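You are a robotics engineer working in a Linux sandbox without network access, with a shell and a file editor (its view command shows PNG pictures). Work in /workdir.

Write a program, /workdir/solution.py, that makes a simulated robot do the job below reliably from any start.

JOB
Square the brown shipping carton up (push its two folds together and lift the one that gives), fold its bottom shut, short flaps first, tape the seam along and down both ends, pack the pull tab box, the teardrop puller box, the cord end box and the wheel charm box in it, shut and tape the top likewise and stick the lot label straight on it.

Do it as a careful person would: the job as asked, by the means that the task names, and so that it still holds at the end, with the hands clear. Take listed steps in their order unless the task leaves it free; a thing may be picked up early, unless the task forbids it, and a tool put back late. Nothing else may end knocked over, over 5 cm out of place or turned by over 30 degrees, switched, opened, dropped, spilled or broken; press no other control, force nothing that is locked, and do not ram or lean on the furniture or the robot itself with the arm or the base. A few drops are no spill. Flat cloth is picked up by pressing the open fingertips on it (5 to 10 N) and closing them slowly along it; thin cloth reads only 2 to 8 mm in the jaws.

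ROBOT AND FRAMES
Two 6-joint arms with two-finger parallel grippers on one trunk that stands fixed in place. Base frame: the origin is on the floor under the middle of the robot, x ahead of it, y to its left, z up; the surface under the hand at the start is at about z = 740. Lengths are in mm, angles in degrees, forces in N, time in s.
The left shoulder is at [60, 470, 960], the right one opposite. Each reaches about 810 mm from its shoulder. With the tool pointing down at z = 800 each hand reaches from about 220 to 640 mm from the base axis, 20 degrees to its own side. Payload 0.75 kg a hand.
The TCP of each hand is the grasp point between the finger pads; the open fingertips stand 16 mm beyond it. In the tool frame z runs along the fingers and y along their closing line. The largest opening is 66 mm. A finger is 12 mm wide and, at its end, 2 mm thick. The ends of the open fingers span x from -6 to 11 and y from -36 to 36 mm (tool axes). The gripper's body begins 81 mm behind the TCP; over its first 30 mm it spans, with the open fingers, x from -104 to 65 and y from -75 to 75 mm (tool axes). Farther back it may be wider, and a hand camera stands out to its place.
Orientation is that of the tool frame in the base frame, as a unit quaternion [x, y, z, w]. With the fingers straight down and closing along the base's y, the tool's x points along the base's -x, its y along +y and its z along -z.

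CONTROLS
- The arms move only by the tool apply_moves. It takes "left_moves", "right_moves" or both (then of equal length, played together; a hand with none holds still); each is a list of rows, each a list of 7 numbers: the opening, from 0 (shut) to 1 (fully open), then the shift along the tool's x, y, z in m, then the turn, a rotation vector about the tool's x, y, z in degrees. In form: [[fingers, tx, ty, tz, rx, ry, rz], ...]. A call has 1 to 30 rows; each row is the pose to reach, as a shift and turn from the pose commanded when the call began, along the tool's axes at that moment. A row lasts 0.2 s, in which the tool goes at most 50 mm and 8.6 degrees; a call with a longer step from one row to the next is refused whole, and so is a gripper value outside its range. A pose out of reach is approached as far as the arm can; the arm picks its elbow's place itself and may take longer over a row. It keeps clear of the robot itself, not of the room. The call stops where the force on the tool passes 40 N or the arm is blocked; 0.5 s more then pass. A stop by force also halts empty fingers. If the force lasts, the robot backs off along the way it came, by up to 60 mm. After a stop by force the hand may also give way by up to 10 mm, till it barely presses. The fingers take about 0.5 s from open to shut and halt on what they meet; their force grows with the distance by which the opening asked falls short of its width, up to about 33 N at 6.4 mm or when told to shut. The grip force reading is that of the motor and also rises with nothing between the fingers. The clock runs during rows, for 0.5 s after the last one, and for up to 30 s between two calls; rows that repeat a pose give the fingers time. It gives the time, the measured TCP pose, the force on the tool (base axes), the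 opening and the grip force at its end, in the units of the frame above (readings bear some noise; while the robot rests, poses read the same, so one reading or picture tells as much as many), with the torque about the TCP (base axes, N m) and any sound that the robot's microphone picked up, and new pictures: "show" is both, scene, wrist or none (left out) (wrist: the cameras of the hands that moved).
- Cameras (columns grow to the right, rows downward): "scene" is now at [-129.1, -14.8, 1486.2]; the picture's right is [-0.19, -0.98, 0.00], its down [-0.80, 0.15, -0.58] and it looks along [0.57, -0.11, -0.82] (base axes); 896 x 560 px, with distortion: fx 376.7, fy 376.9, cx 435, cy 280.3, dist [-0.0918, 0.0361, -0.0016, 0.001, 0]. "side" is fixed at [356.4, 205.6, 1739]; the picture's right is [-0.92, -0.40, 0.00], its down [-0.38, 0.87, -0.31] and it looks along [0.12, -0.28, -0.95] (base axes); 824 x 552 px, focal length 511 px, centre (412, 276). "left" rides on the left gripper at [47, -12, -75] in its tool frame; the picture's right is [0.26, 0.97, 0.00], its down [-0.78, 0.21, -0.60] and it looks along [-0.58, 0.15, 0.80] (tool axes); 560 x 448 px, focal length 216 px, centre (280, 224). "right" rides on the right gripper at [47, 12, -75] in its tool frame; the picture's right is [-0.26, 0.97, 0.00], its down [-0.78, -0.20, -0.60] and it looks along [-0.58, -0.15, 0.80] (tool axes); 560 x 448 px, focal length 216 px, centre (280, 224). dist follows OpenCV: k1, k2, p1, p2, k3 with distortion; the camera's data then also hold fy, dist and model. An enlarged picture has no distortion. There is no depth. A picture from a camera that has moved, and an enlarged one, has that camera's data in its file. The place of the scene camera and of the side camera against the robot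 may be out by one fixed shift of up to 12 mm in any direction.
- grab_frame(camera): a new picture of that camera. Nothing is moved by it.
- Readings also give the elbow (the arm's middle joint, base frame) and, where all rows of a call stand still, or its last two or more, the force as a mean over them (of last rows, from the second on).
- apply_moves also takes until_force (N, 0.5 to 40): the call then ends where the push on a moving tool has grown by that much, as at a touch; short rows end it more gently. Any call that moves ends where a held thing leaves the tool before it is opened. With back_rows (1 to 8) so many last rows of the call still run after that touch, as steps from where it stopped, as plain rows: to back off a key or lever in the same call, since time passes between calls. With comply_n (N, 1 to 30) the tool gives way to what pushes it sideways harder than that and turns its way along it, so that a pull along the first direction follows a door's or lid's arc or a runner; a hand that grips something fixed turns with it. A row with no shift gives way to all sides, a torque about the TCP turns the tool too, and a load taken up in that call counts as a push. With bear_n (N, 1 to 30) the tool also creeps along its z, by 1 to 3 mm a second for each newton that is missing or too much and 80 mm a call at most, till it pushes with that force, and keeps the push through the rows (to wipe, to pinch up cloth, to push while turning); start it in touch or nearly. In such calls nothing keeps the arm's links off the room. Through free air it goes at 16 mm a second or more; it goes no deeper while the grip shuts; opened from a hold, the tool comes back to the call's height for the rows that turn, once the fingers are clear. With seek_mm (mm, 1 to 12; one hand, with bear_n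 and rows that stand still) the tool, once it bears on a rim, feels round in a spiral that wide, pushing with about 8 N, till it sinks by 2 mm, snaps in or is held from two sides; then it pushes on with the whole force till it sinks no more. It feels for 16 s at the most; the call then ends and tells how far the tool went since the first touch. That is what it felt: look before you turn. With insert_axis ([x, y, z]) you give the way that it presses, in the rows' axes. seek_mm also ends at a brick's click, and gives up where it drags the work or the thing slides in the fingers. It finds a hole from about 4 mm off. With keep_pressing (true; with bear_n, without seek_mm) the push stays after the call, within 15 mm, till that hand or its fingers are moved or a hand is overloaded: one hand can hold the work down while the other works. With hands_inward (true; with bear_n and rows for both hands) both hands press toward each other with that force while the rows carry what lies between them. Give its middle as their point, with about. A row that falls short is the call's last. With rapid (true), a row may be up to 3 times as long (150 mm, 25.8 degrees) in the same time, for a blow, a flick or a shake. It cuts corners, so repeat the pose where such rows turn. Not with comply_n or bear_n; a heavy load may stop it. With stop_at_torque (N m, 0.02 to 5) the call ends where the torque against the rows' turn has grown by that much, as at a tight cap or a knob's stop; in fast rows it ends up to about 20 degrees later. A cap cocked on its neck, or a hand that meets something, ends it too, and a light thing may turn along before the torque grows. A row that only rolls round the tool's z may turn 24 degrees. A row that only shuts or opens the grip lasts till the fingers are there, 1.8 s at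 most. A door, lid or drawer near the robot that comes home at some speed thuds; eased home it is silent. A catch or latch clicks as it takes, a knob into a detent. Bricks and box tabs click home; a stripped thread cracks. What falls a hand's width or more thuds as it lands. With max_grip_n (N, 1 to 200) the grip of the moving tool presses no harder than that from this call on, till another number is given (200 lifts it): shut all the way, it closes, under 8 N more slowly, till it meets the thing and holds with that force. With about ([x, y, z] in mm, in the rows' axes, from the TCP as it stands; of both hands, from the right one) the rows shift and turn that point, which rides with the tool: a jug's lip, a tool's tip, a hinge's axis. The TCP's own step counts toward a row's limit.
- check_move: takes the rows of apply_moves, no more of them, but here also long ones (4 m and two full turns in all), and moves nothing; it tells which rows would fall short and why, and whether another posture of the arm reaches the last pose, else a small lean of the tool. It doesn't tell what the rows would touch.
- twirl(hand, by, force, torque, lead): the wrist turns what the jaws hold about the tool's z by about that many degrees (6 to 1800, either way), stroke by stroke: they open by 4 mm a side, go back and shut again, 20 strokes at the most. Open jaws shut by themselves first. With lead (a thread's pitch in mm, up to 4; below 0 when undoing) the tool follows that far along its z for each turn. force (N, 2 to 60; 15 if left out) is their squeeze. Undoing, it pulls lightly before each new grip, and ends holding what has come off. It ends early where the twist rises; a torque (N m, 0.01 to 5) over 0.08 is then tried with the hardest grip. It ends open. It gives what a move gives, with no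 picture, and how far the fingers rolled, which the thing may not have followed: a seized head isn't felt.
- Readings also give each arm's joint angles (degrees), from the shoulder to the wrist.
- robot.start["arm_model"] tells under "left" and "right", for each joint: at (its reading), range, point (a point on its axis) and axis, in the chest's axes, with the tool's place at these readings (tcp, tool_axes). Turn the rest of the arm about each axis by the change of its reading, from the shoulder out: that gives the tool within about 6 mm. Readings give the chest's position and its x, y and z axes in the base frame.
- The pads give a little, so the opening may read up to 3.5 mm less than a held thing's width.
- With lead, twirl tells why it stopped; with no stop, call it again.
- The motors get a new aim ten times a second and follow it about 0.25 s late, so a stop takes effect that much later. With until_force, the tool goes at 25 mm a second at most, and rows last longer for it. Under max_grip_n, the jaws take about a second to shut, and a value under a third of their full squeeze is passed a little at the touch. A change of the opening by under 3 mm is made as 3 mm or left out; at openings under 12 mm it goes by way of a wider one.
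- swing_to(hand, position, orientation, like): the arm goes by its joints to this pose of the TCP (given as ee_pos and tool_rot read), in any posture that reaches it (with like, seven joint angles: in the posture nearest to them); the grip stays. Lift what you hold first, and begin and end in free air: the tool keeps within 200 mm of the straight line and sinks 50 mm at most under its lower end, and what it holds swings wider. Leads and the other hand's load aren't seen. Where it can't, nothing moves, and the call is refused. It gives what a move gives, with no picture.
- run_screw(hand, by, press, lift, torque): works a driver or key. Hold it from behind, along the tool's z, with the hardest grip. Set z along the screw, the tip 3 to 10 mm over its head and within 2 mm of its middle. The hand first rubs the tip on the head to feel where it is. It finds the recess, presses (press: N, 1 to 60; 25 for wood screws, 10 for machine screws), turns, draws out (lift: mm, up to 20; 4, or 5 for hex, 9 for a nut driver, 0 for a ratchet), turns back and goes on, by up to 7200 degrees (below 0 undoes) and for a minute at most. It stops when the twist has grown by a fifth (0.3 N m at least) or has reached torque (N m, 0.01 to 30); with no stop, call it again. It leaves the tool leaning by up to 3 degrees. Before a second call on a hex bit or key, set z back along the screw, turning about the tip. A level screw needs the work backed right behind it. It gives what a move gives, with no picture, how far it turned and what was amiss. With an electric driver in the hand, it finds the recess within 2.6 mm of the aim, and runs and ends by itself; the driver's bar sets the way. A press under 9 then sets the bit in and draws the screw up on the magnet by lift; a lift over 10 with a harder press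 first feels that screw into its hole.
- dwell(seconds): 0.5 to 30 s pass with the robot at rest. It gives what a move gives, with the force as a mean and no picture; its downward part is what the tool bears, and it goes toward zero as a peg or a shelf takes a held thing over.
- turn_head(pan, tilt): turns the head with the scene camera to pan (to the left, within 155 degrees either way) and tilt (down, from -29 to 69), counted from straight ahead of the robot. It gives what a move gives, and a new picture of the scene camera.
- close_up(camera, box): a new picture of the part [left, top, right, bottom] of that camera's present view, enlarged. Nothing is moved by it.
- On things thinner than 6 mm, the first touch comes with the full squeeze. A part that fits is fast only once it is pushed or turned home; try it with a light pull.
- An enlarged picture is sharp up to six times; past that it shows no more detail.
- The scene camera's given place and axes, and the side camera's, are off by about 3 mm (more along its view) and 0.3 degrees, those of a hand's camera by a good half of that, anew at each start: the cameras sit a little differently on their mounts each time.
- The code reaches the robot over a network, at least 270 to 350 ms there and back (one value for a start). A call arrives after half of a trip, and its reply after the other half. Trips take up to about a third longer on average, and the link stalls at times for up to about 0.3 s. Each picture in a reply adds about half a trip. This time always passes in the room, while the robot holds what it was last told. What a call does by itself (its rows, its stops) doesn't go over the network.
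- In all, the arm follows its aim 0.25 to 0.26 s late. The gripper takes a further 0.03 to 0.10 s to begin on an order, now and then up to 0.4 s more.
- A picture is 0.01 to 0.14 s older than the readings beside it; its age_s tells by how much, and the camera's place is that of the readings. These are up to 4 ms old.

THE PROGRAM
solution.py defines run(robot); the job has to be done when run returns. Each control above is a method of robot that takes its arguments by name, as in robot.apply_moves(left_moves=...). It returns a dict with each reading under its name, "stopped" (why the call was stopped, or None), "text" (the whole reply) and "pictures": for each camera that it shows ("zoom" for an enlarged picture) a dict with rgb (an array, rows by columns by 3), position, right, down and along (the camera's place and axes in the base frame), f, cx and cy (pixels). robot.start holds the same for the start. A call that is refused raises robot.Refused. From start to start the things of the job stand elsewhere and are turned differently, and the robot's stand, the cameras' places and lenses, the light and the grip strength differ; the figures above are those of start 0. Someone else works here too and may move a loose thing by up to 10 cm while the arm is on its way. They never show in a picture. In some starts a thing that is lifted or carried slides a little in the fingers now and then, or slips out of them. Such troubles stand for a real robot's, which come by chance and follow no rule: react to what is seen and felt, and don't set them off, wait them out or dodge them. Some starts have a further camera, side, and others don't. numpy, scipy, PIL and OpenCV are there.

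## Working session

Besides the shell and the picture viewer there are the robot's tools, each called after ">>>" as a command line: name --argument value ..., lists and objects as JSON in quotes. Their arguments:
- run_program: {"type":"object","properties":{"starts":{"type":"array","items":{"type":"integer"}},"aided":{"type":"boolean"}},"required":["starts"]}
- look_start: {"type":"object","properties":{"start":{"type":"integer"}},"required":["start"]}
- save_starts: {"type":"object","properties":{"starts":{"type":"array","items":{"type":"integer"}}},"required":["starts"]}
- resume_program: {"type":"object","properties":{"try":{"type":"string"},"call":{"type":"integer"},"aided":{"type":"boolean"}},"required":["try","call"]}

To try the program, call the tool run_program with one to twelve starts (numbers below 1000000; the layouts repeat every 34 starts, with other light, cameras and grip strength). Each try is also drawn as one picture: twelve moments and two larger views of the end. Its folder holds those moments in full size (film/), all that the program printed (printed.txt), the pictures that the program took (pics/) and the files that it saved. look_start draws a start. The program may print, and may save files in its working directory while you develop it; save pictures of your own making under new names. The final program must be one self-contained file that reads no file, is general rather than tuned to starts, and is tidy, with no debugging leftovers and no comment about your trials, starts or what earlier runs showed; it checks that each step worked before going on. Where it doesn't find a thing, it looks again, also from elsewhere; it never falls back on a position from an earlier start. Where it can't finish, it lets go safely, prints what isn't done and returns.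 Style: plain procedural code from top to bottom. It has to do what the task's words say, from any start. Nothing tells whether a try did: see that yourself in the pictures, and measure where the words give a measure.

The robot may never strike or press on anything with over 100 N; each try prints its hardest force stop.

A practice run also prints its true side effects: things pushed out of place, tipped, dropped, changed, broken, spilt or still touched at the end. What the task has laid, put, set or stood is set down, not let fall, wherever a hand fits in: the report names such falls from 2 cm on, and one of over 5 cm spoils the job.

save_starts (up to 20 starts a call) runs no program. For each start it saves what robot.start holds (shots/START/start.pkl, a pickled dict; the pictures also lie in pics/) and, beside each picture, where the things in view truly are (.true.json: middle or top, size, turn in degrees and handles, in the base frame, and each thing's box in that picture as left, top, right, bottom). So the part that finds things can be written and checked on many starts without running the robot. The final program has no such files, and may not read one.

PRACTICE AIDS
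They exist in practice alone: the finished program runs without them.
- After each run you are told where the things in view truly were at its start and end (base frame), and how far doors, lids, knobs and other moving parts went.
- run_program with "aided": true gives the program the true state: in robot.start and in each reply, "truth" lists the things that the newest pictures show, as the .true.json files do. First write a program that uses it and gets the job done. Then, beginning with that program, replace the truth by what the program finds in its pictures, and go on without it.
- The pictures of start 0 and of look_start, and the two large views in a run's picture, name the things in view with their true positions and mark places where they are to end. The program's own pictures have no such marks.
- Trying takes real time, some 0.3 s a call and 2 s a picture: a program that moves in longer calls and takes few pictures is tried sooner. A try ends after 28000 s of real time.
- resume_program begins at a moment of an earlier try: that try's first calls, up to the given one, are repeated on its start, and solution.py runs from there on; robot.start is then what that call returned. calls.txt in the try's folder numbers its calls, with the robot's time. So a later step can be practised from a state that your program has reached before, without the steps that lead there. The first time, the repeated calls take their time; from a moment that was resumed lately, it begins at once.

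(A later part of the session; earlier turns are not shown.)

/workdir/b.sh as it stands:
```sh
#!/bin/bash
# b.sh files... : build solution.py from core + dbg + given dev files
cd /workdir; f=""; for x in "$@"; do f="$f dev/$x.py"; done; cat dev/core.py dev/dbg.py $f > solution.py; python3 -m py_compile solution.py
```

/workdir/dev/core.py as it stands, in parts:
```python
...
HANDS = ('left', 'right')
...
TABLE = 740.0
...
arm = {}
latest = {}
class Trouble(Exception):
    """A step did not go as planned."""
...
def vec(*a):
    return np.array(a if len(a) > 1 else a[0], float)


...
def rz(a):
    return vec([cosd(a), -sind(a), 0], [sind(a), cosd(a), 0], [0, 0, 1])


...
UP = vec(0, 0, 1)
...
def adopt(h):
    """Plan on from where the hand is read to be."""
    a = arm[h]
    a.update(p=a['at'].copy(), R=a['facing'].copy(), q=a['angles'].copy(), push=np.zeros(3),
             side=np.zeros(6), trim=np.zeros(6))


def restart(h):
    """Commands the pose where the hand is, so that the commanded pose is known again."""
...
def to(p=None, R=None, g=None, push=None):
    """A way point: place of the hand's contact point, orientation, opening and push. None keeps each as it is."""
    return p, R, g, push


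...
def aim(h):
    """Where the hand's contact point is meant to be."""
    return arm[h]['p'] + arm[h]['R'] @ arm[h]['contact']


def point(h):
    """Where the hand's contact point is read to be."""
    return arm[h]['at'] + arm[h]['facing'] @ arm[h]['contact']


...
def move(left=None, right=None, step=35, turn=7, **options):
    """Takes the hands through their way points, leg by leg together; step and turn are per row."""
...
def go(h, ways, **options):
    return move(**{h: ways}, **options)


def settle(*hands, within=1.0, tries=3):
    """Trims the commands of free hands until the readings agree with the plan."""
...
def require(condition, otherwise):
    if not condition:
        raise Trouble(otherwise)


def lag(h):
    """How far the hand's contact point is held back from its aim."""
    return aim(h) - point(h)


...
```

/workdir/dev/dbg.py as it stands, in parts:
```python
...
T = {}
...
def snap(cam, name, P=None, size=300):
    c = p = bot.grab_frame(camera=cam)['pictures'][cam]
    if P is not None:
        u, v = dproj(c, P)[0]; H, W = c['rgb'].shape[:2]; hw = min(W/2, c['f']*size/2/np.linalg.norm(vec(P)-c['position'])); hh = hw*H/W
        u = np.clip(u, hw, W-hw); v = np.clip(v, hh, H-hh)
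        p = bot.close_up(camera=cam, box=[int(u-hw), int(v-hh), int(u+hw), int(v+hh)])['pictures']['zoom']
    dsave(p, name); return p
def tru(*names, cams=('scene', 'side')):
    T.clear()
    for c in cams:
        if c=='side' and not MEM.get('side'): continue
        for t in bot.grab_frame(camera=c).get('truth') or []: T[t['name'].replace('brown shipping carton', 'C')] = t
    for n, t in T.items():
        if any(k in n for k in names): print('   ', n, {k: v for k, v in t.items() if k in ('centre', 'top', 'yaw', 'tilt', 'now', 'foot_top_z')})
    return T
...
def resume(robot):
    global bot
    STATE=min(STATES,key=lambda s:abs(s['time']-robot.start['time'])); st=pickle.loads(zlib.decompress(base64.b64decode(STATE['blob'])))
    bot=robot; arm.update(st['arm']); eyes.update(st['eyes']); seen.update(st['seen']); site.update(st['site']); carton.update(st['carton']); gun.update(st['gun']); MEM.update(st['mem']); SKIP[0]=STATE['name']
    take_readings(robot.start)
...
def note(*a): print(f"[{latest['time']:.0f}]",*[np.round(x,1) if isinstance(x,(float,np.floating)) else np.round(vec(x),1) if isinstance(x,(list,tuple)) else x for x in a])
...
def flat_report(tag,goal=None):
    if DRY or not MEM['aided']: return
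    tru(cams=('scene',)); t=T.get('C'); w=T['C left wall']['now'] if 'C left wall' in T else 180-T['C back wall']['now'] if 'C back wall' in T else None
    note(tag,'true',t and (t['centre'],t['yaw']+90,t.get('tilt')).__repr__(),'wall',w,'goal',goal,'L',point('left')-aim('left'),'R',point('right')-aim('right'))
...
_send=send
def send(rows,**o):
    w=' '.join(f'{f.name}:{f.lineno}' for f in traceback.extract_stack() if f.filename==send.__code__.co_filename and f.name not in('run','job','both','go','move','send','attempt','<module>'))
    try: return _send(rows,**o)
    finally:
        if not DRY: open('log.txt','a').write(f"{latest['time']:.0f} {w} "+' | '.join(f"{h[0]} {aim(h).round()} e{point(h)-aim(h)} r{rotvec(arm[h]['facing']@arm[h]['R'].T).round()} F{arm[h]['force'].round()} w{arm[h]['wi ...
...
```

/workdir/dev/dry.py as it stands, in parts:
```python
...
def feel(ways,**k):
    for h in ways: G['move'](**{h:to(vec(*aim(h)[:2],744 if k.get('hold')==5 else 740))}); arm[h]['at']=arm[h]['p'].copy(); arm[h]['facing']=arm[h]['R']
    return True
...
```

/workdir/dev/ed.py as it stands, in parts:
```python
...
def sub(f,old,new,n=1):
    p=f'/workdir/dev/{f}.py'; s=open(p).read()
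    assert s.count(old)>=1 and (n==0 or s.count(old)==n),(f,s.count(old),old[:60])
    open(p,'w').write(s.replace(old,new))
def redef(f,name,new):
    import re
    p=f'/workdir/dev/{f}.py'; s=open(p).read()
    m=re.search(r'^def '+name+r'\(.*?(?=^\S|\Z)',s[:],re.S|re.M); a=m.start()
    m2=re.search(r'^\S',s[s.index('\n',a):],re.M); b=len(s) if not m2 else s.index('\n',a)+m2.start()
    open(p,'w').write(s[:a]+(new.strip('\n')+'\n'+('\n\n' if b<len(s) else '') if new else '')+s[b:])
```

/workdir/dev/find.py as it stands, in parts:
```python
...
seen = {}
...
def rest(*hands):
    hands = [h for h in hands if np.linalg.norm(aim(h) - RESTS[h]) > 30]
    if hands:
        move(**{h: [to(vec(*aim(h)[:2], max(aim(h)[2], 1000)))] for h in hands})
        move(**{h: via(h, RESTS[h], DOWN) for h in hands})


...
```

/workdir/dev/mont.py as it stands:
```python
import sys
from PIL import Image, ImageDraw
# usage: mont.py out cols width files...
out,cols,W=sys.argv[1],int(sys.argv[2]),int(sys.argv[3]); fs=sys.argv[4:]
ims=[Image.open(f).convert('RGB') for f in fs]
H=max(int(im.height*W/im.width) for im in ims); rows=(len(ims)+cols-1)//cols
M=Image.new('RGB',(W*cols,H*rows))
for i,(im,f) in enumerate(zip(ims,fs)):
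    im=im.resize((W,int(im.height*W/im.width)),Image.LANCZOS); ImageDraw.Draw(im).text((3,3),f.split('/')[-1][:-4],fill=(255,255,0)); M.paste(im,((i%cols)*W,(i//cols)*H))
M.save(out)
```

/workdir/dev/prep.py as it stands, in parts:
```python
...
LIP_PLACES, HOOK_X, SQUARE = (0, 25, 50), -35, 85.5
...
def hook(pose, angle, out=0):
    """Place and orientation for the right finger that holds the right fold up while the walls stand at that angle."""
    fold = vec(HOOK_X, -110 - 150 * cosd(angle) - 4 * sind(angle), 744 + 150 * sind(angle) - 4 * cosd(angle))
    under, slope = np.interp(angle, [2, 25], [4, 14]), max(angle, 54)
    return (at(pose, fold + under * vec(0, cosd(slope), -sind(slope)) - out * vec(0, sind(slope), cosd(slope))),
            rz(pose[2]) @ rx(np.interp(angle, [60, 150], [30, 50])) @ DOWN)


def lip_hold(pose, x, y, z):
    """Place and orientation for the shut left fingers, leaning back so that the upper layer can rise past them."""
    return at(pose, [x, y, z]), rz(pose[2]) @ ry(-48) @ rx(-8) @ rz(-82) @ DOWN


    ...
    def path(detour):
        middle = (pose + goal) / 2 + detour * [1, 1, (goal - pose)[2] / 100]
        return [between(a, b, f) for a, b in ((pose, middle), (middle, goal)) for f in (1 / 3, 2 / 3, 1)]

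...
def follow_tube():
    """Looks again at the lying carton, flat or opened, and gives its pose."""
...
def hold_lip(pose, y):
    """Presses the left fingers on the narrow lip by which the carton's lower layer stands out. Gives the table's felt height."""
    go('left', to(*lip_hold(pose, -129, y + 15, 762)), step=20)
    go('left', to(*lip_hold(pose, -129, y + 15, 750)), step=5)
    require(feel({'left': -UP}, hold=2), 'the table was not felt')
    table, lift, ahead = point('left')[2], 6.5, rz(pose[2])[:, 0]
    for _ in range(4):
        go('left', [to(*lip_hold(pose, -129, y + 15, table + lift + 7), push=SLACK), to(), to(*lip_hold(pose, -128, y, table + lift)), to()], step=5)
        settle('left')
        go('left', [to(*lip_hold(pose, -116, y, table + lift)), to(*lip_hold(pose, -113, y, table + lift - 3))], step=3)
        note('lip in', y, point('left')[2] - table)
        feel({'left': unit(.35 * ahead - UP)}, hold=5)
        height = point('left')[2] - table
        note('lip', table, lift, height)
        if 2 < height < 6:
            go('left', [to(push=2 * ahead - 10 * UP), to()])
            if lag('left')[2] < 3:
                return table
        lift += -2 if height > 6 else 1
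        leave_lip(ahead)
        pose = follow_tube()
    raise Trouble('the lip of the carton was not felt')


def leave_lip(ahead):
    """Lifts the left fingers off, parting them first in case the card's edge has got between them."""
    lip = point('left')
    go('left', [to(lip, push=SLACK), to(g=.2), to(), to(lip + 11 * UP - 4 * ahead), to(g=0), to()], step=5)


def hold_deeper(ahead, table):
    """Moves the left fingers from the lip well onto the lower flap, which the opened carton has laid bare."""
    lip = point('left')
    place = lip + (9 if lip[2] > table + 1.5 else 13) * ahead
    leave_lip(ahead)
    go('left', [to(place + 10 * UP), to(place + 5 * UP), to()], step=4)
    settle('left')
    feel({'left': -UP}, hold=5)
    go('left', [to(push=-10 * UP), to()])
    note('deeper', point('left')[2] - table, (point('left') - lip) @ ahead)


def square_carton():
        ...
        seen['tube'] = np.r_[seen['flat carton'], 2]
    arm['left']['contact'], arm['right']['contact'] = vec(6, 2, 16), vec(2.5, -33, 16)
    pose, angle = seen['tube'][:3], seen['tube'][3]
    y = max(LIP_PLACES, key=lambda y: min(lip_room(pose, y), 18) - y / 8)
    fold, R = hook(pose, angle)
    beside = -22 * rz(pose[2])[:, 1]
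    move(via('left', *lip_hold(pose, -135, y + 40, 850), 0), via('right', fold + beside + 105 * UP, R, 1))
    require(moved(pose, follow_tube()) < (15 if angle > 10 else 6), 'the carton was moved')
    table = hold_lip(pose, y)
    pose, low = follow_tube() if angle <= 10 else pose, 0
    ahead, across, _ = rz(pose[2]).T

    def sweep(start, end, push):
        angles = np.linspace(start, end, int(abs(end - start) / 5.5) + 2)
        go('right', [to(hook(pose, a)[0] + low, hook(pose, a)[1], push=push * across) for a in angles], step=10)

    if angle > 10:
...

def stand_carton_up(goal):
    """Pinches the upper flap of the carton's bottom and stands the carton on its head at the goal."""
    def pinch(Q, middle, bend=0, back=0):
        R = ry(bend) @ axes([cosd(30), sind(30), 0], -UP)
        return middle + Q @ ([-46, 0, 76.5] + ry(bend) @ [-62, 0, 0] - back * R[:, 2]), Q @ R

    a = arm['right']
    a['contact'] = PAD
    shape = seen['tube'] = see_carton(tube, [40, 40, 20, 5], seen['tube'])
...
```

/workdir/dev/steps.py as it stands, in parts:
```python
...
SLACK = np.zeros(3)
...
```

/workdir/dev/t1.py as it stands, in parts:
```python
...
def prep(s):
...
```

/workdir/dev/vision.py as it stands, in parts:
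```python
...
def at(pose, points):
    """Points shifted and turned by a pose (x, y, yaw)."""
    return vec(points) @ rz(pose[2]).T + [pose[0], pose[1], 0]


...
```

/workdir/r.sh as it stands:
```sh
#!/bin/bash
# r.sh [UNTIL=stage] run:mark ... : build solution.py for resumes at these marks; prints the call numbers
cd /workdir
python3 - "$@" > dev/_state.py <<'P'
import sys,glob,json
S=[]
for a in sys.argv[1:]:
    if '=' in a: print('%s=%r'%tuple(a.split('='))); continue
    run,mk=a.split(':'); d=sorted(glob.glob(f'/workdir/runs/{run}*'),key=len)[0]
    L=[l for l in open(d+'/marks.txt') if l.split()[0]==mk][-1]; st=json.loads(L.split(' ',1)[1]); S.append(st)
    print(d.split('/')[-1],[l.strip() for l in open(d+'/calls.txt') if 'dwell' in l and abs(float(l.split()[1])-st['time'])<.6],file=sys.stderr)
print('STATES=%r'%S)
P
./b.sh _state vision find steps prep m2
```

```bash
cd /workdir; cp -r dev dev_bak_1400; cat dev/ed.py; sed -i 's/^def send(rows,\*\*o):/def send(rows,*a,**o):/; s/try: return _send(rows,\*\*o)/try: return _send(rows,*a,**o)/' dev/dbg.py
sed -i "s/MEM.update(st\['mem'\]); SKIP/MEM.update(st['mem']); MEM['aided']='truth' in robot.start; SKIP/" dev/dbg.py
python3 - <<'E'
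import sys; sys.path.insert(0,'dev')
from ed import *
f='dev/prep.py'
redef(f,'leave_lip','''def leave_lip(ahead):
    """Draws the left fingers back off the card, parted in case its edge has got between them, and lifts them."""
    lip = point('left')
    go('left', [to(lip, push=SLACK), to(lip + 5 * UP), to(g=.2), to(), to(), to(lip + 6 * UP - 12 * ahead), to(),
                to(lip + 18 * UP - 14 * ahead), to(g=0), to()], step=5)
''')
redef(f,'hold_deeper','''def hold_flap(pose, y):
    """Presses the left fingers on the lower flap, which the opened carton has laid bare."""
    go('left', [to(*lip_hold(pose, -130, y, 764)), to(*lip_hold(pose, -115, y, 757))], step=15)
    settle('left')
    require(feel({'left': -UP}, hold=5), "the carton's flap was not felt")
    go('left', [to(push=-9 * UP), to()])
''')
sub(f,''' lower layer stands out. Gives the table's felt height."""''',''' lower layer stands out."""''')
sub(f,'''            if lag('left')[2] < 3:
                return table''','''            if lag('left')[2] < 3:
                return''')
s=open(f).read()
a=s.index("    table = hold_lip(pose, y)"); b=s.index("def stand_carton_up")
s=s[:a]+'''    (hold_lip if angle < 25 else hold_flap)(pose, y)
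    pose, low, seat = follow_tube() if angle <= 10 else pose, 0, point('left')[2]
    ahead, across, _ = rz(pose[2]).T

    def sweep(start, end, push):
        angles = np.linspace(start, end, int(abs(end - start) / 5.5) + 2)
        go('right', [to(hook(pose, a)[0] + low, hook(pose, a)[1], push=push * across) for a in angles], step=10)

    if angle > 10:
        go('right', to(hook(pose, angle)[0] + beside), step=15)
    else:
        go('right', [to(at(pose, [HOOK_X, -272, 765]))], step=20)
        go('right', [to(at(pose, [HOOK_X, -272, 750]))], step=5)
        feel({'right': -UP}, hold=2)
        low, angle = (point('right')[2] - TABLE) * UP, 45
        go('right', to(hook(pose, 2, -1)[0] + low, push=1.5 * across), step=3)
        sweep(5, 40, 1)
        flat_report('40')
        seen['tube'][3] = 40
        follow_tube()
        if seen['tube'][3] < 28:
            sweep(35, 5, 0)
            raise Trouble('the carton did not open')
    for _ in range(5):
        sweep(angle, 110, 1)
        note('seat', point('left')[2] - seat)
        if point('left')[2] > seat - 2.5:
            go('right', [to(hook(pose, a)[0] + low, hook(pose, a)[1], push=1.5 * across - down * UP)
                         for a, down in ((116, 1), (122, 2), (128, 4), (134, 7))] + [to()] * 10, step=10)
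            flat_report('top')
            sweep(130, 110, 0)
        sweep(105, 70, 0)
        flat_report('rest')
        seen['tube'][3], angle = 86, 70
        pose = follow_tube()
        note('seat', point('left')[2] - seat)
        require(seen['tube'][3] < 100, 'the carton caught on the hand')
        if seen['tube'][3] > SQUARE:
            break
        require(point('left')[2] > seat - 2.5, 'the left fingers slipped off the carton')
    else:
        raise Trouble('the carton does not stay square')
    leave_lip(ahead)
    move([to(lip_hold(pose, -150, y + 60, 900)[0])],
         [to(aim('right') - 25 * across + 25 * UP), to(aim('right') - 60 * across + 100 * UP)])
    rest('left')
    flat_report('left')


'''+s[b:]
open(f,'w').write(s)
E
grep -n "leave_lip\|hold_deeper" dev/*.py | head; ./r.sh UNTIL=stand 080_start{35,39,40,43,44,49,52,54}:square
```

```text
"""ed.py helper: sub(file, old, new)"""
def sub(f,old,new,n=1):
    p=f'/workdir/dev/{f}.py'; s=open(p).read()
    assert s.count(old)>=1 and (n==0 or s.count(old)==n),(f,s.count(old),old[:60])
    open(p,'w').write(s.replace(old,new))
def redef(f,name,new):
    import re
    p=f'/workdir/dev/{f}.py'; s=open(p).read()
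    m=re.search(r'^def '+name+r'\(.*?(?=^\S|\Z)',s[:],re.S|re.M); a=m.start()
    m2=re.search(r'^\S',s[s.index('\n',a):],re.M); b=len(s) if not m2 else s.index('\n',a)+m2.start()
    open(p,'w').write(s[:a]+(new.strip('\n')+'\n'+('\n\n' if b<len(s) else '') if new else '')+s[b:])
dev/prep.py:347:        leave_lip(ahead)
dev/prep.py:352:def leave_lip(ahead):
dev/prep.py:358:def hold_deeper(ahead, table):
dev/prep.py:362:    leave_lip(ahead)
dev/prep.py:415:        hold_deeper(ahead, table)
dev/prep.py:433:    leave_lip(ahead)Traceback (most recent call last):
  File "<stdin>", line 4, in <module>
  File "/workdir/dev/ed.py", line 8, in redef
    p=f'/workdir/dev/{f}.py'; s=open(p).read()
                                ~~~~^^^
FileNotFoundError: [Errno 2] No such file or directory: '/workdir/dev/dev/prep.py.py'
080_start35 ['153 259.0 s dwell']
080_start39 ['141 239.4 s dwell']
080_start40 ['151 263.6 s dwell']
080_start43 ['117 197.1 s dwell']
080_start44 ['147 258.6 s dwell']
080_start49 ['130 232.0 s dwell']
080_start52 ['135 221.2 s dwell']
080_start54 ['151 245.9 s dwell']
```

```bash
cd /workdir; python3 - <<'E'
import sys; sys.path.insert(0,'dev')
from ed import *
f='prep'
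redef(f,'leave_lip','''def leave_lip(ahead):
    """Draws the left fingers back off the card, parted in case its edge has got between them, and lifts them."""
    lip = point('left')
    go('left', [to(lip, push=SLACK), to(lip + 5 * UP), to(g=.2), to(), to(), to(lip + 6 * UP - 12 * ahead), to(),
                to(lip + 18 * UP - 14 * ahead), to(g=0), to()], step=5)
''')
redef(f,'hold_deeper','''def hold_flap(pose, y):
    """Presses the left fingers on the lower flap, which the opened carton has laid bare."""
    go('left', [to(*lip_hold(pose, -130, y, 764)), to(*lip_hold(pose, -115, y, 757))], step=15)
    settle('left')
    require(feel({'left': -UP}, hold=5), "the carton's flap was not felt")
    go('left', [to(push=-9 * UP), to()])
''')
sub(f,''' lower layer stands out. Gives the table's felt height."""''',''' lower layer stands out."""''')
sub(f,'''            if lag('left')[2] < 3:
                return table''','''            if lag('left')[2] < 3:
                return''')
s=open('dev/prep.py').read()
a=s.index("    table = hold_lip(pose, y)"); b=s.index("def stand_carton_up")
s=s[:a]+'''    (hold_lip if angle < 25 else hold_flap)(pose, y)
    pose, low, seat = follow_tube() if angle <= 10 else pose, 0, point('left')[2]
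    ahead, across, _ = rz(pose[2]).T

    def sweep(start, end, push):
        angles = np.linspace(start, end, int(abs(end - start) / 5.5) + 2)
        go('right', [to(hook(pose, a)[0] + low, hook(pose, a)[1], push=push * across) for a in angles], step=10)

    if angle > 10:
        go('right', to(hook(pose, angle)[0] + beside), step=15)
    else:
        go('right', [to(at(pose, [HOOK_X, -272, 765]))], step=20)
        go('right', [to(at(pose, [HOOK_X, -272, 750]))], step=5)
        feel({'right': -UP}, hold=2)
        low, angle = (point('right')[2] - TABLE) * UP, 45
        go('right', to(hook(pose, 2, -1)[0] + low, push=1.5 * across), step=3)
        sweep(5, 40, 1)
        flat_report('40')
        seen['tube'][3] = 40
        follow_tube()
        if seen['tube'][3] < 28:
            sweep(35, 5, 0)
            raise Trouble('the carton did not open')
    for _ in range(5):
        sweep(angle, 110, 1)
        note('seat', point('left')[2] - seat)
        if point('left')[2] > seat - 2:
            go('right', [to(hook(pose, a)[0] + low, hook(pose, a)[1], push=1.5 * across - down * UP)
                         for a, down in ((116, 1), (122, 2), (128, 4), (134, 7))] + [to()] * 10, step=10)
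            flat_report('top')
            sweep(130, 110, 0)
        sweep(105, 70, 0)
        flat_report('rest')
        seen['tube'][3], angle = 86, 70
        pose = follow_tube()
        note('seat', point('left')[2] - seat)
        require(seen['tube'][3] < 100, 'the carton caught on the hand')
        if seen['tube'][3] > SQUARE:
            break
        require(point('left')[2] > seat - 2, 'the left fingers slipped off the carton')
    else:
        raise Trouble('the carton does not stay square')
    leave_lip(ahead)
    move([to(lip_hold(pose, -150, y + 60, 900)[0])],
         [to(aim('right') - 25 * across + 25 * UP), to(aim('right') - 60 * across + 100 * UP)])
    rest('left')
    flat_report('left')


'''+s[b:]
open('dev/prep.py','w').write(s)
E
./r.sh UNTIL=stand 080_start{35,39,40,43,44,49,52,54}:square
```

```text
080_start35 ['153 259.0 s dwell']
080_start39 ['141 239.4 s dwell']
080_start40 ['151 263.6 s dwell']
080_start43 ['117 197.1 s dwell']
080_start44 ['147 258.6 s dwell']
080_start49 ['130 232.0 s dwell']
080_start52 ['135 221.2 s dwell']
080_start54 ['151 245.9 s dwell']
```

>>> resume_program --try "080_start35" --call 153 --aided true

```text
start 35: the program ran to its end; ended at 455 s after 105 calls; force stops 0; side effects: none; picture: runs/081_start35/film.png
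truly, at the start (base frame, mm): brown shipping carton middle [424.0, -117.0, 742.0], turned -65.0 degrees; pull tab box middle [371.0, 111.0, 757.0], turned 29.0 degrees; brown shipping carton inside top [388.0, -134.0, 818.0], turned -65.0 degrees; teardrop puller box middle [426.0, 251.0, 757.0], turned 34.0 degrees; cord end box middle [487.0, 95.0, 757.0], turned 179.0 degrees; wheel charm box middle [551.0, 195.0, 757.0], turned 112.0 degrees; lot label middle [654.0, 119.0, 815.0], turned -78.0 degrees; brown shipping carton left bottom flap middle [337.0, -119.0, 748.0], turned to 0.0 degrees (shut 90.0, open 0.0); brown shipping carton front bottom flap middle [348.0, -152.0, 742.0], turned to 0.0 degrees (shut 90.0, open 0.0); brown shipping carton left wall middle [409.0, -85.0, 748.0], turned to 2.0 degrees (shut 90.0, open 0.0); brown shipping carton back bottom flap middle [413.0, -288.0, 751.0], turned to 0.0 degrees (shut 90.0, open 0.0); brown shipping carton left top flap middle [482.0, -51.0, 748.0], turned to 0.0 degrees (shut 90.0, open 0.0); brown shipping carton front top flap middle [500.0, -81.0, 742.0], turned to 0.0 degrees (shut 90.0, open 0.0); brown shipping carton back wall middle [488.0, -252.0, 751.0], turned to 178.0 degrees (shut 90.0, open 0.0); brown shipping carton back top flap middle [564.0, -216.0, 751.0], turned to 0.0 degrees (shut 90.0, open 0.0); label feeder middle [679.0, 125.0, 777.0], turned -78.0 degrees
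truly, at the end (base frame, mm): brown shipping carton middle [465.0, -45.0, 742.0], turned -121.0 degrees; pull tab box middle [393.0, 290.0, 757.0], turned -90.0 degrees; teardrop puller box middle [316.0, 294.0, 757.0], turned 91.0 degrees; cord end box middle [388.0, 408.0, 757.0], turned 90.0 degrees; wheel charm box middle [310.0, 408.0, 757.0], turned 90.0 degrees; lot label middle [654.0, 119.0, 815.0], turned -78.0 degrees; brown shipping carton right top flap middle [462.0, -205.0, 813.0], turned to 0.5 degrees (shut 90.0, open 0.0); brown shipping carton right wall middle [393.0, -163.0, 813.0], turned to 69.1 degrees (shut 90.0, open 0.0); brown shipping carton back top flap middle [509.0, -134.0, 886.0], turned to 0.0 degrees (shut 90.0, open 0.0); brown shipping carton back wall middle [437.0, -91.0, 886.0], turned to 110.9 degrees (shut 90.0, open 0.0); brown shipping carton right bottom flap middle [325.0, -122.0, 813.0], turned to -0.0 degrees (shut 90.0, open 0.0); brown shipping carton back bottom flap middle [366.0, -47.0, 886.0], turned to 0.1 degrees (shut 90.0, open 0.0); red tape gun middle [489.0, -506.0, 769.0], turned 20.0 degrees; brown shipping carton front top flap middle [537.0, -89.0, 742.0], turned to 0.9 degrees (shut 90.0, open 0.0); brown shipping carton left top flap middle [578.0, -14.0, 814.0], turned to 0.0 degrees (shut 90.0, open 0.0); brown shipping carton front bottom flap middle [393.0, -2.0, 742.0], turned to 0.7 degrees (shut 90.0, open 0.0)
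truly, parts that move: brown shipping carton left bottom flap turns from 90 (shut) to 0 (open) degrees: 0 at the start, -0.2 to 0.4 on the way, -0.2 at the end; brown shipping carton front bottom flap turns from 90 (shut) to 0 (open) degrees: 0 at the start, -0.2 to 1.1 on the way, 0.7 at the end; brown shipping carton left wall turns from 90 (shut) to 0 (open) degrees: 2 at the start, 2 to 134.5 on the way, 69.1 at the end; brown shipping carton back bottom flap turns from 90 (shut) to 0 (open) degrees: 0 at the start, 0 to 0.1 on the way, 0.1 at the end; brown shipping carton left top flap turns from 90 (shut) to 0 (open) degrees: 0 at the start, 0 to 0 on the way, 0 at the end; brown shipping carton front top flap turns from 90 (shut) to 0 (open) degrees: 0 at the start, 0 to 0.9 on the way, 0.9 at the end; brown shipping carton back wall turns from 90 (shut) to 0 (open) degrees: 178 at the start, 45 to 178 on the way, 110.9 at the end; brown shipping carton back top flap turns from 90 (shut) to 0 (open) degrees: 0 at the start, 0 to 0 on the way, 0 at the end
```

>>> resume_program --try "080_start49" --call 130 --aided true

```text
start 49: the program ran to its end; ended at 328 s after 51 calls; force stops 0; side effects: none; picture: runs/082_start49/film.png
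truly, at the start (base frame, mm): pull tab box middle [480.0, 93.0, 757.0], turned 41.0 degrees; brown shipping carton inside top [469.0, -139.0, 818.0], turned -89.0 degrees; teardrop puller box middle [401.0, 250.0, 757.0], turned 9.0 degrees; cord end box middle [600.0, 81.0, 757.0], turned 79.0 degrees; wheel charm box middle [598.0, 253.0, 757.0], turned -102.0 degrees; lot label middle [704.0, 158.0, 815.0], turned -89.0 degrees; brown shipping carton left bottom flap middle [429.0, -105.0, 748.0], turned to 0.0 degrees (shut 90.0, open 0.0); brown shipping carton front bottom flap middle [425.0, -140.0, 742.0], turned to 0.0 degrees (shut 90.0, open 0.0); brown shipping carton left wall middle [508.0, -103.0, 748.0], turned to 2.0 degrees (shut 90.0, open 0.0); brown shipping carton back bottom flap middle [428.0, -290.0, 751.0], turned to 0.0 degrees (shut 90.0, open 0.0); brown shipping carton left top flap middle [588.0, -102.0, 748.0], turned to 0.0 degrees (shut 90.0, open 0.0); brown shipping carton back wall middle [512.0, -288.0, 751.0], turned to 178.0 degrees (shut 90.0, open 0.0)
truly, at the end (base frame, mm): brown shipping carton middle [517.0, -124.0, 742.0], turned -93.0 degrees; pull tab box middle [364.0, 398.0, 757.0], turned -90.0 degrees; teardrop puller box middle [367.0, 291.0, 757.0], turned 90.0 degrees; cord end box middle [447.0, 296.0, 757.0], turned 90.0 degrees; wheel charm box middle [598.0, 253.0, 757.0], turned -102.0 degrees; lot label middle [704.0, 158.0, 815.0], turned -89.0 degrees; brown shipping carton right wall middle [511.0, -243.0, 818.0], turned to 84.6 degrees (shut 90.0, open 0.0); brown shipping carton right bottom flap middle [432.0, -239.0, 818.0], turned to 0.0 degrees (shut 90.0, open 0.0); brown shipping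 carton back wall middle [517.0, -138.0, 895.0], turned to 95.4 degrees (shut 90.0, open 0.0); brown shipping carton back bottom flap middle [433.0, -134.0, 895.0], turned to 0.0 degrees (shut 90.0, open 0.0); brown shipping carton right top flap middle [591.0, -247.0, 818.0], turned to 0.0 degrees (shut 90.0, open 0.0); brown shipping carton back top flap middle [600.0, -142.0, 895.0], turned to 0.0 degrees (shut 90.0, open 0.0); red tape gun middle [551.0, -537.0, 769.0], turned 4.0 degrees; brown shipping carton front bottom flap middle [434.0, -120.0, 742.0], turned to -0.1 degrees (shut 90.0, open 0.0); brown shipping carton front top flap middle [601.0, -128.0, 742.0], turned to 0.0 degrees (shut 90.0, open 0.0); brown shipping carton left wall middle [523.0, -19.0, 819.0], turned to 84.6 degrees (shut 90.0, open 0.0)
truly, parts that move: brown shipping carton left bottom flap turns from 90 (shut) to 0 (open) degrees: 0 at the start, 0 to 0.1 on the way, 0.1 at the end; brown shipping carton front bottom flap turns from 90 (shut) to 0 (open) degrees: 0 at the start, -0.2 to 0 on the way, -0.1 at the end; brown shipping carton left wall turns from 90 (shut) to 0 (open) degrees: 2 at the start, 2 to 135 on the way, 84.6 at the end; brown shipping carton back bottom flap turns from 90 (shut) to 0 (open) degrees: 0 at the start, 0 to 0 on the way, 0 at the end; brown shipping carton left top flap turns from 90 (shut) to 0 (open) degrees: 0 at the start, 0 to 0 on the way, 0 at the end; brown shipping carton back wall turns from 90 (shut) to 0 (open) degrees: 178 at the start, 45 to 178 on the way, 95.4 at the end; brown shipping carton back top flap turns from 90 (shut) to 0 (open) degrees: 0 at the start, 0 to 0 on the way, 0 at the end; brown shipping carton front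 top flap turns from 90 (shut) to 0 (open) degrees: 0 at the start, 0 to 0 on the way, 0 at the end
```

```bash
cd /workdir; ls runs | tail -4; cat l.sh
```

```text
080_start52
080_start54
081_start35
082_start49
#!/bin/bash
# l.sh run from to : out.txt between two stage names, compact
sed -n "/-- $2/,/-- ${3:-zzz}/p" /workdir/runs/$1/out.txt | grep -v -e 'hover' -e ' above' -e '^  *[-0-9]' -e calibr -e '\] carton[0-9]' | sed -e 's/  */ /g' -e 's/\[ /[/g' -e 's/ 8[0-9][0-9]\.[0-9]*\] yaw/] yaw/' -e 's/ 7[0-9][0-9]\.[0-9]*\] yaw/] yaw/' -e 's/ tilt 0//' -e 's/ [lr]w=[89][0-9]//g' -e 's/; the commanded.*//' -e 's/(the readings.*//' | cut -c1-${CUT:-170}
```

```bash
cd /workdir; cut -c1-200 runs/081_start35/out.txt | sed 's/  */ /g'; echo; cut -c1-200 runs/082_start49/out.txt| sed 's/  */ /g'
```

```text
[259] -- square
[278] dragged true ([432.0, -120.0, 742.0], 1.0, 0) wall 2.0 goal [ 465. -130. -22.5] L [-1.9 0.3 -0.7] R [ 1.2 3.7 -0.2]
[278] search flat carton
[302] dragged true ([443.0, -121.0, 742.0], -7.0, 0) wall 2.0 goal [ 465. -130. -22.5] L [-2.3 0.4 -0.7] R [-0.7 1.6 0.4]
[302] search flat carton
[326] dragged true ([449.0, -123.0, 742.0], -12.0, 0) wall 2.0 goal [ 465. -130. -22.5] L [-2.5 0.5 -0.5] R [-0.8 2.8 -0. ]
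[326] search flat carton
[348] dragged true ([453.0, -123.0, 742.0], -14.0, 0) wall 2.0 goal [ 465. -130. -22.5] L [-2.5 0.5 -0.4] R [-0.6 2.1 1.4]
[348] search flat carton
[379] lip in 50 7.7
[381] lip 741.8 6.5 3.3
[397] 40 true ([460.0, -127.0, 742.0], -14.0, 0) wall 39.9 goal None L [ 2.3 -1.3 0.7] R [ 0.4 -0.9 -0.1]
[397] carton01 [ 457.6 -128.3 -14.6 41.1] share 0.61
[406] seat 0.7
[410] top true ([460.0, -127.0, 742.0], -14.0, 0) wall 134.5 goal None L [ 2.4 -1. 0.6] R [-3. -4. -8.8]
[418] rest true ([460.0, -127.0, 742.0], -14.0, 0) wall 83.9 goal None L [ 2.4 -0.8 0.7] R [-0.6 0.2 -0.5]
[418] carton02 [ 460.2 -121.7 -12.6 81.4] share 0.50
[418] seat 0.7
[424] seat 0.7
[429] top true ([461.0, -125.0, 742.0], -14.0, 0) wall 135.0 goal None L [3.2 0.1 0.1] R [-2.4 -5. -5.8]
[437] rest true ([461.0, -125.0, 742.0], -14.0, 0) wall 90.4 goal None L [3.2 0.2 0.8] R [-1.8 0.4 0.1]
[437] carton03 [ 460.5 -121.2 -13.2 87.7] share 0.53
[437] seat 0.8
[454] left true ([465.0, -45.0, 742.0], -31.0, 0) wall 69.1 goal None L [0.3 0.7 0.7] R [ 2. -0. 2.8]

[232] -- square
[248] dragged true ([509.0, -125.0, 742.0], -2.0, 0) wall 2.0 goal [ 505. -130. -2.2] L [-0.8 0.2 -1.1] R [-1.8 2. 0.3]
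[272] lip in 50 4.5
[275] lip 742.4 6.5 2.9
[290] 40 true ([517.0, -125.0, 742.0], -3.0, 0) wall 39.2 goal None L [2.9 1.7 0.1] R [ 1.7 -3.3 0.6]
[290] carton01 [ 517. -130.5 -2.6 38.6] share 0.61
[298] seat 0.0
[303] top true ([517.0, -124.0, 742.0], -3.0, 0) wall 135.0 goal None L [3.1 1.8 0.1] R [ -3.5 -3.8 -10.8]
[310] rest true ([517.0, -124.0, 742.0], -3.0, 0) wall 84.8 goal None L [3. 1.8 0.1] R [-0.1 0.2 0.5]
[310] carton02 [ 515.2 -129.1 -3.6 86.4] share 0.62
[310] seat 0.0
[327] left true ([517.0, -124.0, 742.0], -3.0, 0) wall 84.6 goal None L [ 1. -0.3 0.6] R [ 0.4 -0.1 3.1]
```

```bash
cd /workdir; tail -8 runs/081_start35/log.txt | cut -c1-260; tail -12 runs/081_start35/calls.txt; ls runs/081_start35 runs/081_start35/film runs/081_start35/pics | head -70; tail -6 runs/082_start49/log.txt | cut -c1-260
```

```text
424 square_carton:1912 sweep:1894 r [411 -180 872] e[0.7 2.7 1.8] r[0 0 -0] F[-8 -5 2] w65.9 q[29 14 111 55 37 2]
429 square_carton:1915 r [422 -132 844] e[-2.4 -5 -5.8] r[-2 -0 1] F[-11 -10 9] w65.9 q[32 22 109 68 33 -11]
432 square_carton:1918 sweep:1894 r [411 -180 872] e[-0 0.2 0.1] r[0 0 -0] F[10 6 -5] w65.9 q[29 14 112 54 37 2]
437 square_carton:1919 sweep:1894 r [391 -270 869] e[-1.8 0.4 0.1] r[-0 -0 1] F[11 4 -4] w65.9 q[21 6 120 41 43 5]
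444 square_carton:1930 leave_lip:1858 l [343 -44 763] e[0.6 1.9 -1.8] r[0 0 0] F[4 -11 -4] w0.0 q[73 47 88 -78 35 38]
446 square_carton:1931 l [340 20 900] e[0.1 1.6 -1.2] r[0 -0 -0] F[4 -10 -5] w0.0 q[71 21 104 -66 37 21] | r [375 -328 969] e[1.1 0.1 0.2] r[-0 -0 0] F[1 1 -6] w65.9 q[12 -8 115 33 62 11]
448 square_carton:1933 rest:813 l [340 20 1000] e[1.3 -1.4 1.1] r[-0 0 -0] F[0 -3 -6] w0.0 q[71 13 95 -49 46 -1]
454 square_carton:1933 rest:814 l [240 520 1040] e[0.3 0.7 0.7] r[0 -0 -0] F[-4 -1 -6] w0.0 q[-14 -32 120 -0 92 -14]
247 429.4 s grab_frame
248 432.5 s apply_moves
249 436.6 s apply_moves
250 436.9 s grab_frame
251 437.4 s close_up
252 438.4 s grab_frame
253 438.8 s grab_frame
254 443.9 s apply_moves
255 446.4 s apply_moves
256 447.9 s apply_moves
257 454.0 s apply_moves
258 454.4 s grab_frame
runs/081_start35:
calls.txt
carton01.pkl
carton01.png
carton02.pkl
carton02.png
carton03.pkl
carton03.png
film
film.png
log.txt
out.txt
pics
printed.txt
solution.py

runs/081_start35/film:
00_0s.png
01_31s.png
02_69s.png
03_94s.png
04_134s.png
05_169s.png
06_239s.png
07_295s.png
08_367s.png
09_410s.png
10_438s.png
11_455s.png

runs/081_start35/pics:
186_zoom.json
186_zoom.png
188_zoom.json
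188_zoom.png
194_scene.json
194_scene.png
195_zoom.json
195_zoom.png
198_zoom.json
198_zoom.png
199_zoom.json
199_zoom.png
200_zoom.json
200_zoom.png
202_zoom.json
202_zoom.png
208_scene.json
208_scene.png
209_zoom.json
209_zoom.png
212_zoom.json
212_zoom.png
213_zoom.json
213_zoom.png
214_zoom.json
214_zoom.png
216_zoom.json
216_zoom.png
222_scene.json
222_scene.png
223_zoom.json
223_zoom.png
226_zoom.json
226_zoom.png
227_zoom.json
227_zoom.png
228_zoom.json
228_zoom.png
230_zoom.json
306 square_carton:1918 sweep:1894 r [473 -195 872] e[-0.3 0 -0.1] r[0 0 -0] F[11 6 -5] w65.9 q[22 24 96 49 51 -3]
310 square_carton:1919 sweep:1894 r [466 -288 870] e[-0.1 0.2 0.5] r[0 0 -0] F[12 3 -4] w65.9 q[14 19 101 38 56 -3]
317 square_carton:1930 leave_lip:1858 l [384 -71 763] e[0.6 2.1 0.4] r[0 0 0] F[6 -17 -10] w0.0 q[72 58 66 -62 46 25]
319 square_carton:1931 l [372 -10 900] e[-0.6 1 -0.2] r[0 -0 0] F[5 -14 -4] w0.0 q[71 32 86 -58 49 18] | r [462 -347 970] e[-0.3 -0.1 0.2] r[0 -0 -0] F[2 1 -7] w65.9 q[5 10 95 33 73 0]
321 square_carton:1933 rest:813 l [372 -10 1000] e[-1 1.5 0.8] r[-0 0 0] F[0 -3 -6] w0.0 q[71 25 78 -49 58 3]
327 square_carton:1933 rest:814 l [240 520 1040] e[1 -0.3 0.6] r[-0 0 -0] F[-5 -2 -5] w0.0 q[-14 -31 120 -0 91 -15]
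```

View /workdir/runs/081_start35/film.png

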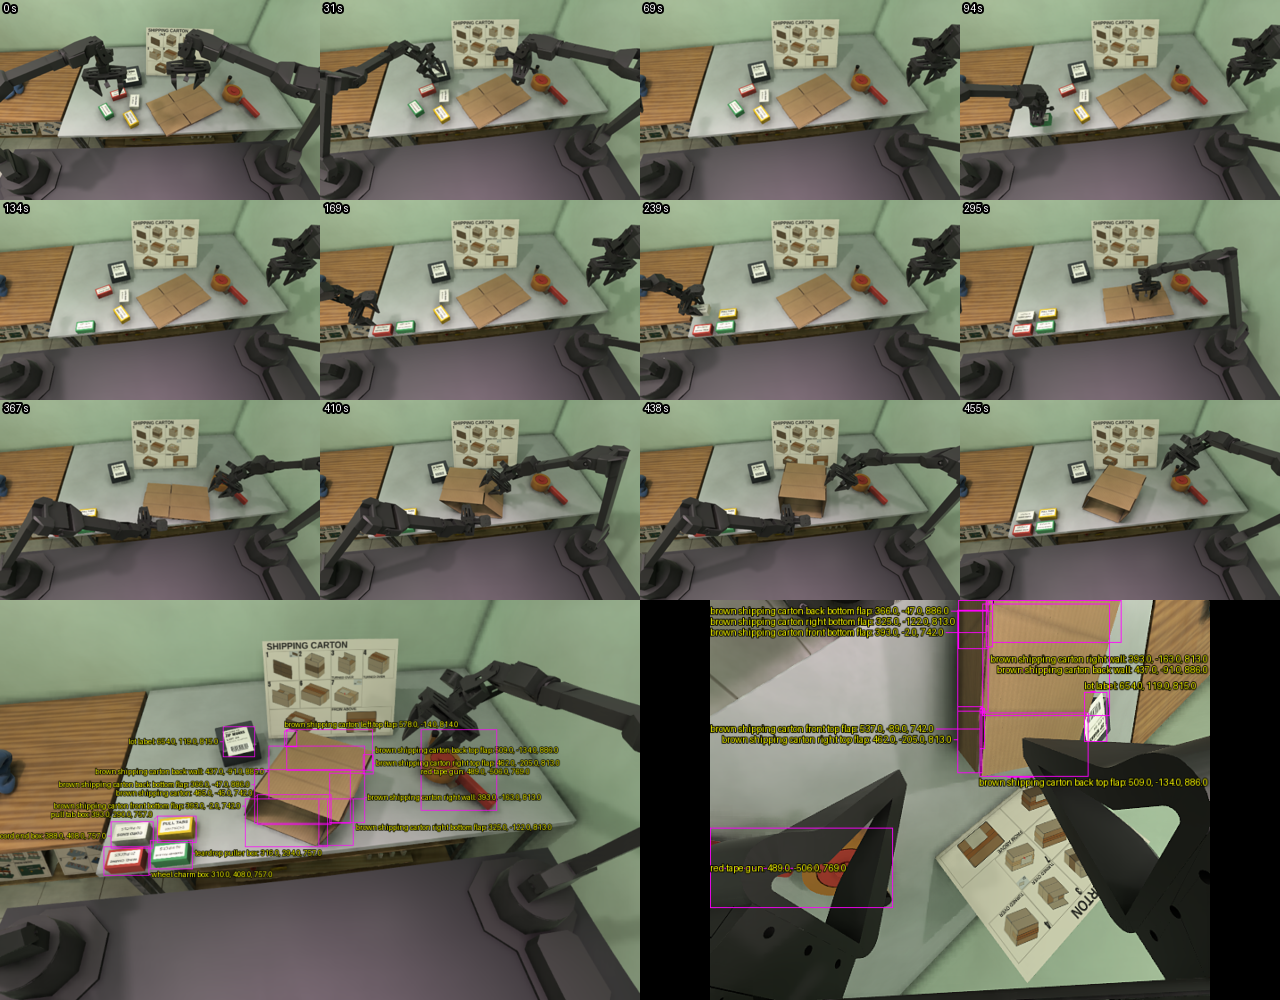

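```bash
cd /workdir; grep -n "hold_lip\|leave" runs/081_start35/log.txt | cut -c1-200 | tail -22; cat > dev/e40.py <<'E'

def run(robot):
    resume(robot)
    for h in HANDS:
        adopt(h); arm[h]['g']=0 if h=='left' else 1
    arm['left']['contact'], arm['right']['contact'] = vec(6, 2, 16), vec(2.5, -33, 16)
    restart('left')
    ahead=rz(-14)[:,0]; lip=point('left'); n=[0]
    def look_(tag):
        tru(cams=('scene','left')); t=T['C']; f=T.get('C front bottom flap',{})
        note(tag,point('left')-lip,'w',arm['left']['width'],latest['left_gripper_force'],t['centre'],t['yaw'],t.get('tilt'),f.get('centre'),f.get('now'))
        snap('left',f'w{n[0]}',point('left'),70); n[0]+=1
    look_('start')
    for tag,ways in (('up',[to(lip+5*UP),to()]),('open',[to(g=.2),to(),to()]),('back',[to(lip+6*UP-12*ahead),to()]),('lift',[to(lip+18*UP-14*ahead)]),('shut',[to(g=0),to(),to()]),('away',[to(lip+50*UP-20*ahead)])):
        go('left',ways,step=5); look_(tag)
E
./r.sh 080_start35:square; ./b.sh _state vision find steps prep e40
```

```text
30:366 square_carton:1888 hold_lip:1833 l [341 -29 762] e[-0.6 -2 -0.1] r[-0 -0 -0] F[-4 8 6] w0.0 q[73 46 92 -82 34 42]
31:367 square_carton:1888 hold_lip:1834 l [341 -29 750] e[-0.4 -2.2 1.9] r[-0 -0 -0] F[-2 7 6] w0.0 q[73 47 91 -84 34 44]
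32:368 square_carton:1888 hold_lip:1835 feel:330 l [341 -29 742] e[-0.3 -2 1.1] r[-0 -0 -0] F[-2 8 5] w0.0 q[73 48 91 -85 34 45]
33:369 square_carton:1888 hold_lip:1835 feel:330 l [341 -29 734] e[0.4 -4.5 7.8] r[-0 -1 -0] F[-5 14 13] w0.0 q[73 49 91 -86 35 46]
34:370 square_carton:1888 hold_lip:1835 feel:341 l [341 -29 742] e[0.4 -4.8 -0 ] r[-0 -0 -0] F[0 -1 4] w0.0 q[73 49 90 -85 34 46]
35:373 square_carton:1888 hold_lip:1838 l [338 -44 748] e[0.2 -1.1 1.4] r[-0 -0 0] F[-2 10 5] w0.0 q[74 49 87 -80 35 41]
36:374 square_carton:1888 hold_lip:1839 settle:315 l [338 -44 748] e[-1 1.2 -1.8] r[0 -0 -0] F[0 -1 4] w0.0 q[74 49 88 -80 35 41]
37:375 square_carton:1888 hold_lip:1839 settle:315 l [338 -44 748] e[-0.4 -3.1 2.1] r[-0 0 -0] F[-1 -1 -7] w0.0 q[74 49 87 -80 35 40]
38:377 square_carton:1888 hold_lip:1839 settle:315 l [338 -44 748] e[0.6 1.4 0.1] r[0 -0 0] F[0 -0 4] w0.0 q[74 49 88 -81 35 42]
39:379 square_carton:1888 hold_lip:1840 l [353 -47 745] e[0 -4 4.2] r[-0 -0 -0] F[-4 7 7] w0.0 q[73 51 84 -79 34 38]
40:380 square_carton:1888 hold_lip:1842 feel:330 l [355 -48 738] e[-1.2 -5.8 7.3] r[-0 -1 -1] F[-6 10 10] w0.0 q[73 51 84 -80 34 39]
41:381 square_carton:1888 hold_lip:1842 feel:341 l [353 -48 744] e[1.2 -5 0.9] r[-1 0 0] F[1 -9 4] w0.0 q[72 51 84 -80 34 39]
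42:382 square_carton:1888 hold_lip:1846 l [353 -48 744] e[1.5 -2.5 0 ] r[-2 2 2] F[2 -7 12] w0.0 q[72 51 84 -78 33 39]
60:444 square_carton:1930 leave_lip:1858 l [343 -44 763] e[0.6 1.9 -1.8] r[0 0 0] F[4 -11 -4] w0.0 q[73 47 88 -78 35 38]080_start35 ['153 259.0 s dwell']
```

>>> resume_program --try "081_start35" --call 253 --aided true

```text
start 35: the program ran to its end; ended at 465 s after 35 calls; force stops 0; side effects: none; picture: runs/083_start35/film.png
truly, at the start (base frame, mm): brown shipping carton middle [424.0, -117.0, 742.0], turned -65.0 degrees; pull tab box middle [371.0, 111.0, 757.0], turned 29.0 degrees; brown shipping carton inside top [388.0, -134.0, 818.0], turned -65.0 degrees; teardrop puller box middle [426.0, 251.0, 757.0], turned 34.0 degrees; cord end box middle [487.0, 95.0, 757.0], turned 179.0 degrees; wheel charm box middle [551.0, 195.0, 757.0], turned 112.0 degrees; lot label middle [654.0, 119.0, 815.0], turned -78.0 degrees; brown shipping carton left bottom flap middle [337.0, -119.0, 748.0], turned to 0.0 degrees (shut 90.0, open 0.0); brown shipping carton front bottom flap middle [348.0, -152.0, 742.0], turned to 0.0 degrees (shut 90.0, open 0.0); brown shipping carton left wall middle [409.0, -85.0, 748.0], turned to 2.0 degrees (shut 90.0, open 0.0); brown shipping carton back bottom flap middle [413.0, -288.0, 751.0], turned to 0.0 degrees (shut 90.0, open 0.0); brown shipping carton left top flap middle [482.0, -51.0, 748.0], turned to 0.0 degrees (shut 90.0, open 0.0); brown shipping carton front top flap middle [500.0, -81.0, 742.0], turned to 0.0 degrees (shut 90.0, open 0.0); brown shipping carton back wall middle [488.0, -252.0, 751.0], turned to 178.0 degrees (shut 90.0, open 0.0); brown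 shipping carton back top flap middle [564.0, -216.0, 751.0], turned to 0.0 degrees (shut 90.0, open 0.0); label feeder middle [679.0, 125.0, 777.0], turned -78.0 degrees
truly, at the end (base frame, mm): brown shipping carton middle [461.0, -125.0, 742.0], turned -104.0 degrees; pull tab box middle [393.0, 290.0, 757.0], turned -90.0 degrees; teardrop puller box middle [316.0, 294.0, 757.0], turned 91.0 degrees; cord end box middle [388.0, 408.0, 757.0], turned 90.0 degrees; wheel charm box middle [310.0, 408.0, 757.0], turned 90.0 degrees; lot label middle [654.0, 119.0, 815.0], turned -78.0 degrees; brown shipping carton right wall middle [435.0, -233.0, 819.0], turned to 90.4 degrees (shut 90.0, open 0.0); brown shipping carton left bottom flap middle [410.0, 3.0, 819.0], turned to 0.4 degrees (shut 90.0, open 0.0); brown shipping carton right bottom flap middle [358.0, -214.0, 819.0], turned to -0.0 degrees (shut 90.0, open 0.0); brown shipping carton front bottom flap middle [380.0, -105.0, 742.0], turned to -0.1 degrees (shut 90.0, open 0.0); brown shipping carton back bottom flap middle [380.0, -104.0, 896.0], turned to 0.0 degrees (shut 90.0, open 0.0); brown shipping carton back wall middle [462.0, -124.0, 895.0], turned to 89.6 degrees (shut 90.0, open 0.0); brown shipping carton right top flap middle [513.0, -252.0, 818.0], turned to -0.0 degrees (shut 90.0, open 0.0); brown shipping carton left wall middle [488.0, -16.0, 819.0], turned to 90.4 degrees (shut 90.0, open 0.0); brown shipping carton back top flap middle [543.0, -143.0, 895.0], turned to 0.0 degrees (shut 90.0, open 0.0); brown shipping carton left top flap middle [565.0, -34.0, 819.0], turned to 0.0 degrees (shut 90.0, open 0.0)
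truly, parts that move: brown shipping carton left bottom flap turns from 90 (shut) to 0 (open) degrees: 0 at the start, 0 to 0.4 on the way, 0.4 at the end; brown shipping carton front bottom flap turns from 90 (shut) to 0 (open) degrees: 0 at the start, -0.2 to 0.1 on the way, -0.1 at the end; brown shipping carton left wall turns from 90 (shut) to 0 (open) degrees: 2 at the start, 2 to 135 on the way, 90.4 at the end; brown shipping carton back bottom flap turns from 90 (shut) to 0 (open) degrees: 0 at the start, 0 to 0 on the way, 0 at the end; brown shipping carton left top flap turns from 90 (shut) to 0 (open) degrees: 0 at the start, 0 to 0 on the way, 0 at the end; brown shipping carton front top flap turns from 90 (shut) to 0 (open) degrees: 0 at the start, 0 to 0.1 on the way, 0 at the end; brown shipping carton back wall turns from 90 (shut) to 0 (open) degrees: 178 at the start, 45 to 178 on the way, 89.6 at the end; brown shipping carton back top flap turns from 90 (shut) to 0 (open) degrees: 0 at the start, 0 to 0 on the way, 0 at the end
```

```bash
cd /workdir; cat runs/083*/out.txt; python3 dev/mont.py v/a.png 4 320 runs/083*/w?.png
```

```text
   >> taken
[440] start [0. 0. 0.] w 0.0 23.4 [ 461. -125.  742.] -104.0 0 [ 380. -105.  742.] -0.1
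[444] up [-0.5 -0.3  5.8] w 0.0 24.0 [ 461. -125.  742.] -104.0 0 [ 380. -105.  742.] -0.1
[447] open [-0.4 -0.3  6.6] w 13.1 0.1 [ 461. -125.  742.] -104.0 0 [ 380. -105.  742.] -0.1
[451] back [-10.9   2.1   5.8] w 13.1 0.1 [ 461. -125.  742.] -104.0 0 [ 380. -105.  742.] -0.1
[455] lift [-13.1   4.8  16.4] w 13.1 0.1 [ 461. -125.  742.] -104.0 0 [ 380. -105.  742.] -0.1
[459] shut [-13.6   5.3  17.3] w 0.0 23.2 [ 461. -125.  742.] -104.0 0 [ 380. -105.  742.] -0.1
[463] away [-19.4   5.6  50.8] w 0.0 23.6 [ 461. -125.  742.] -104.0 0 [ 380. -105.  742.] -0.1
```

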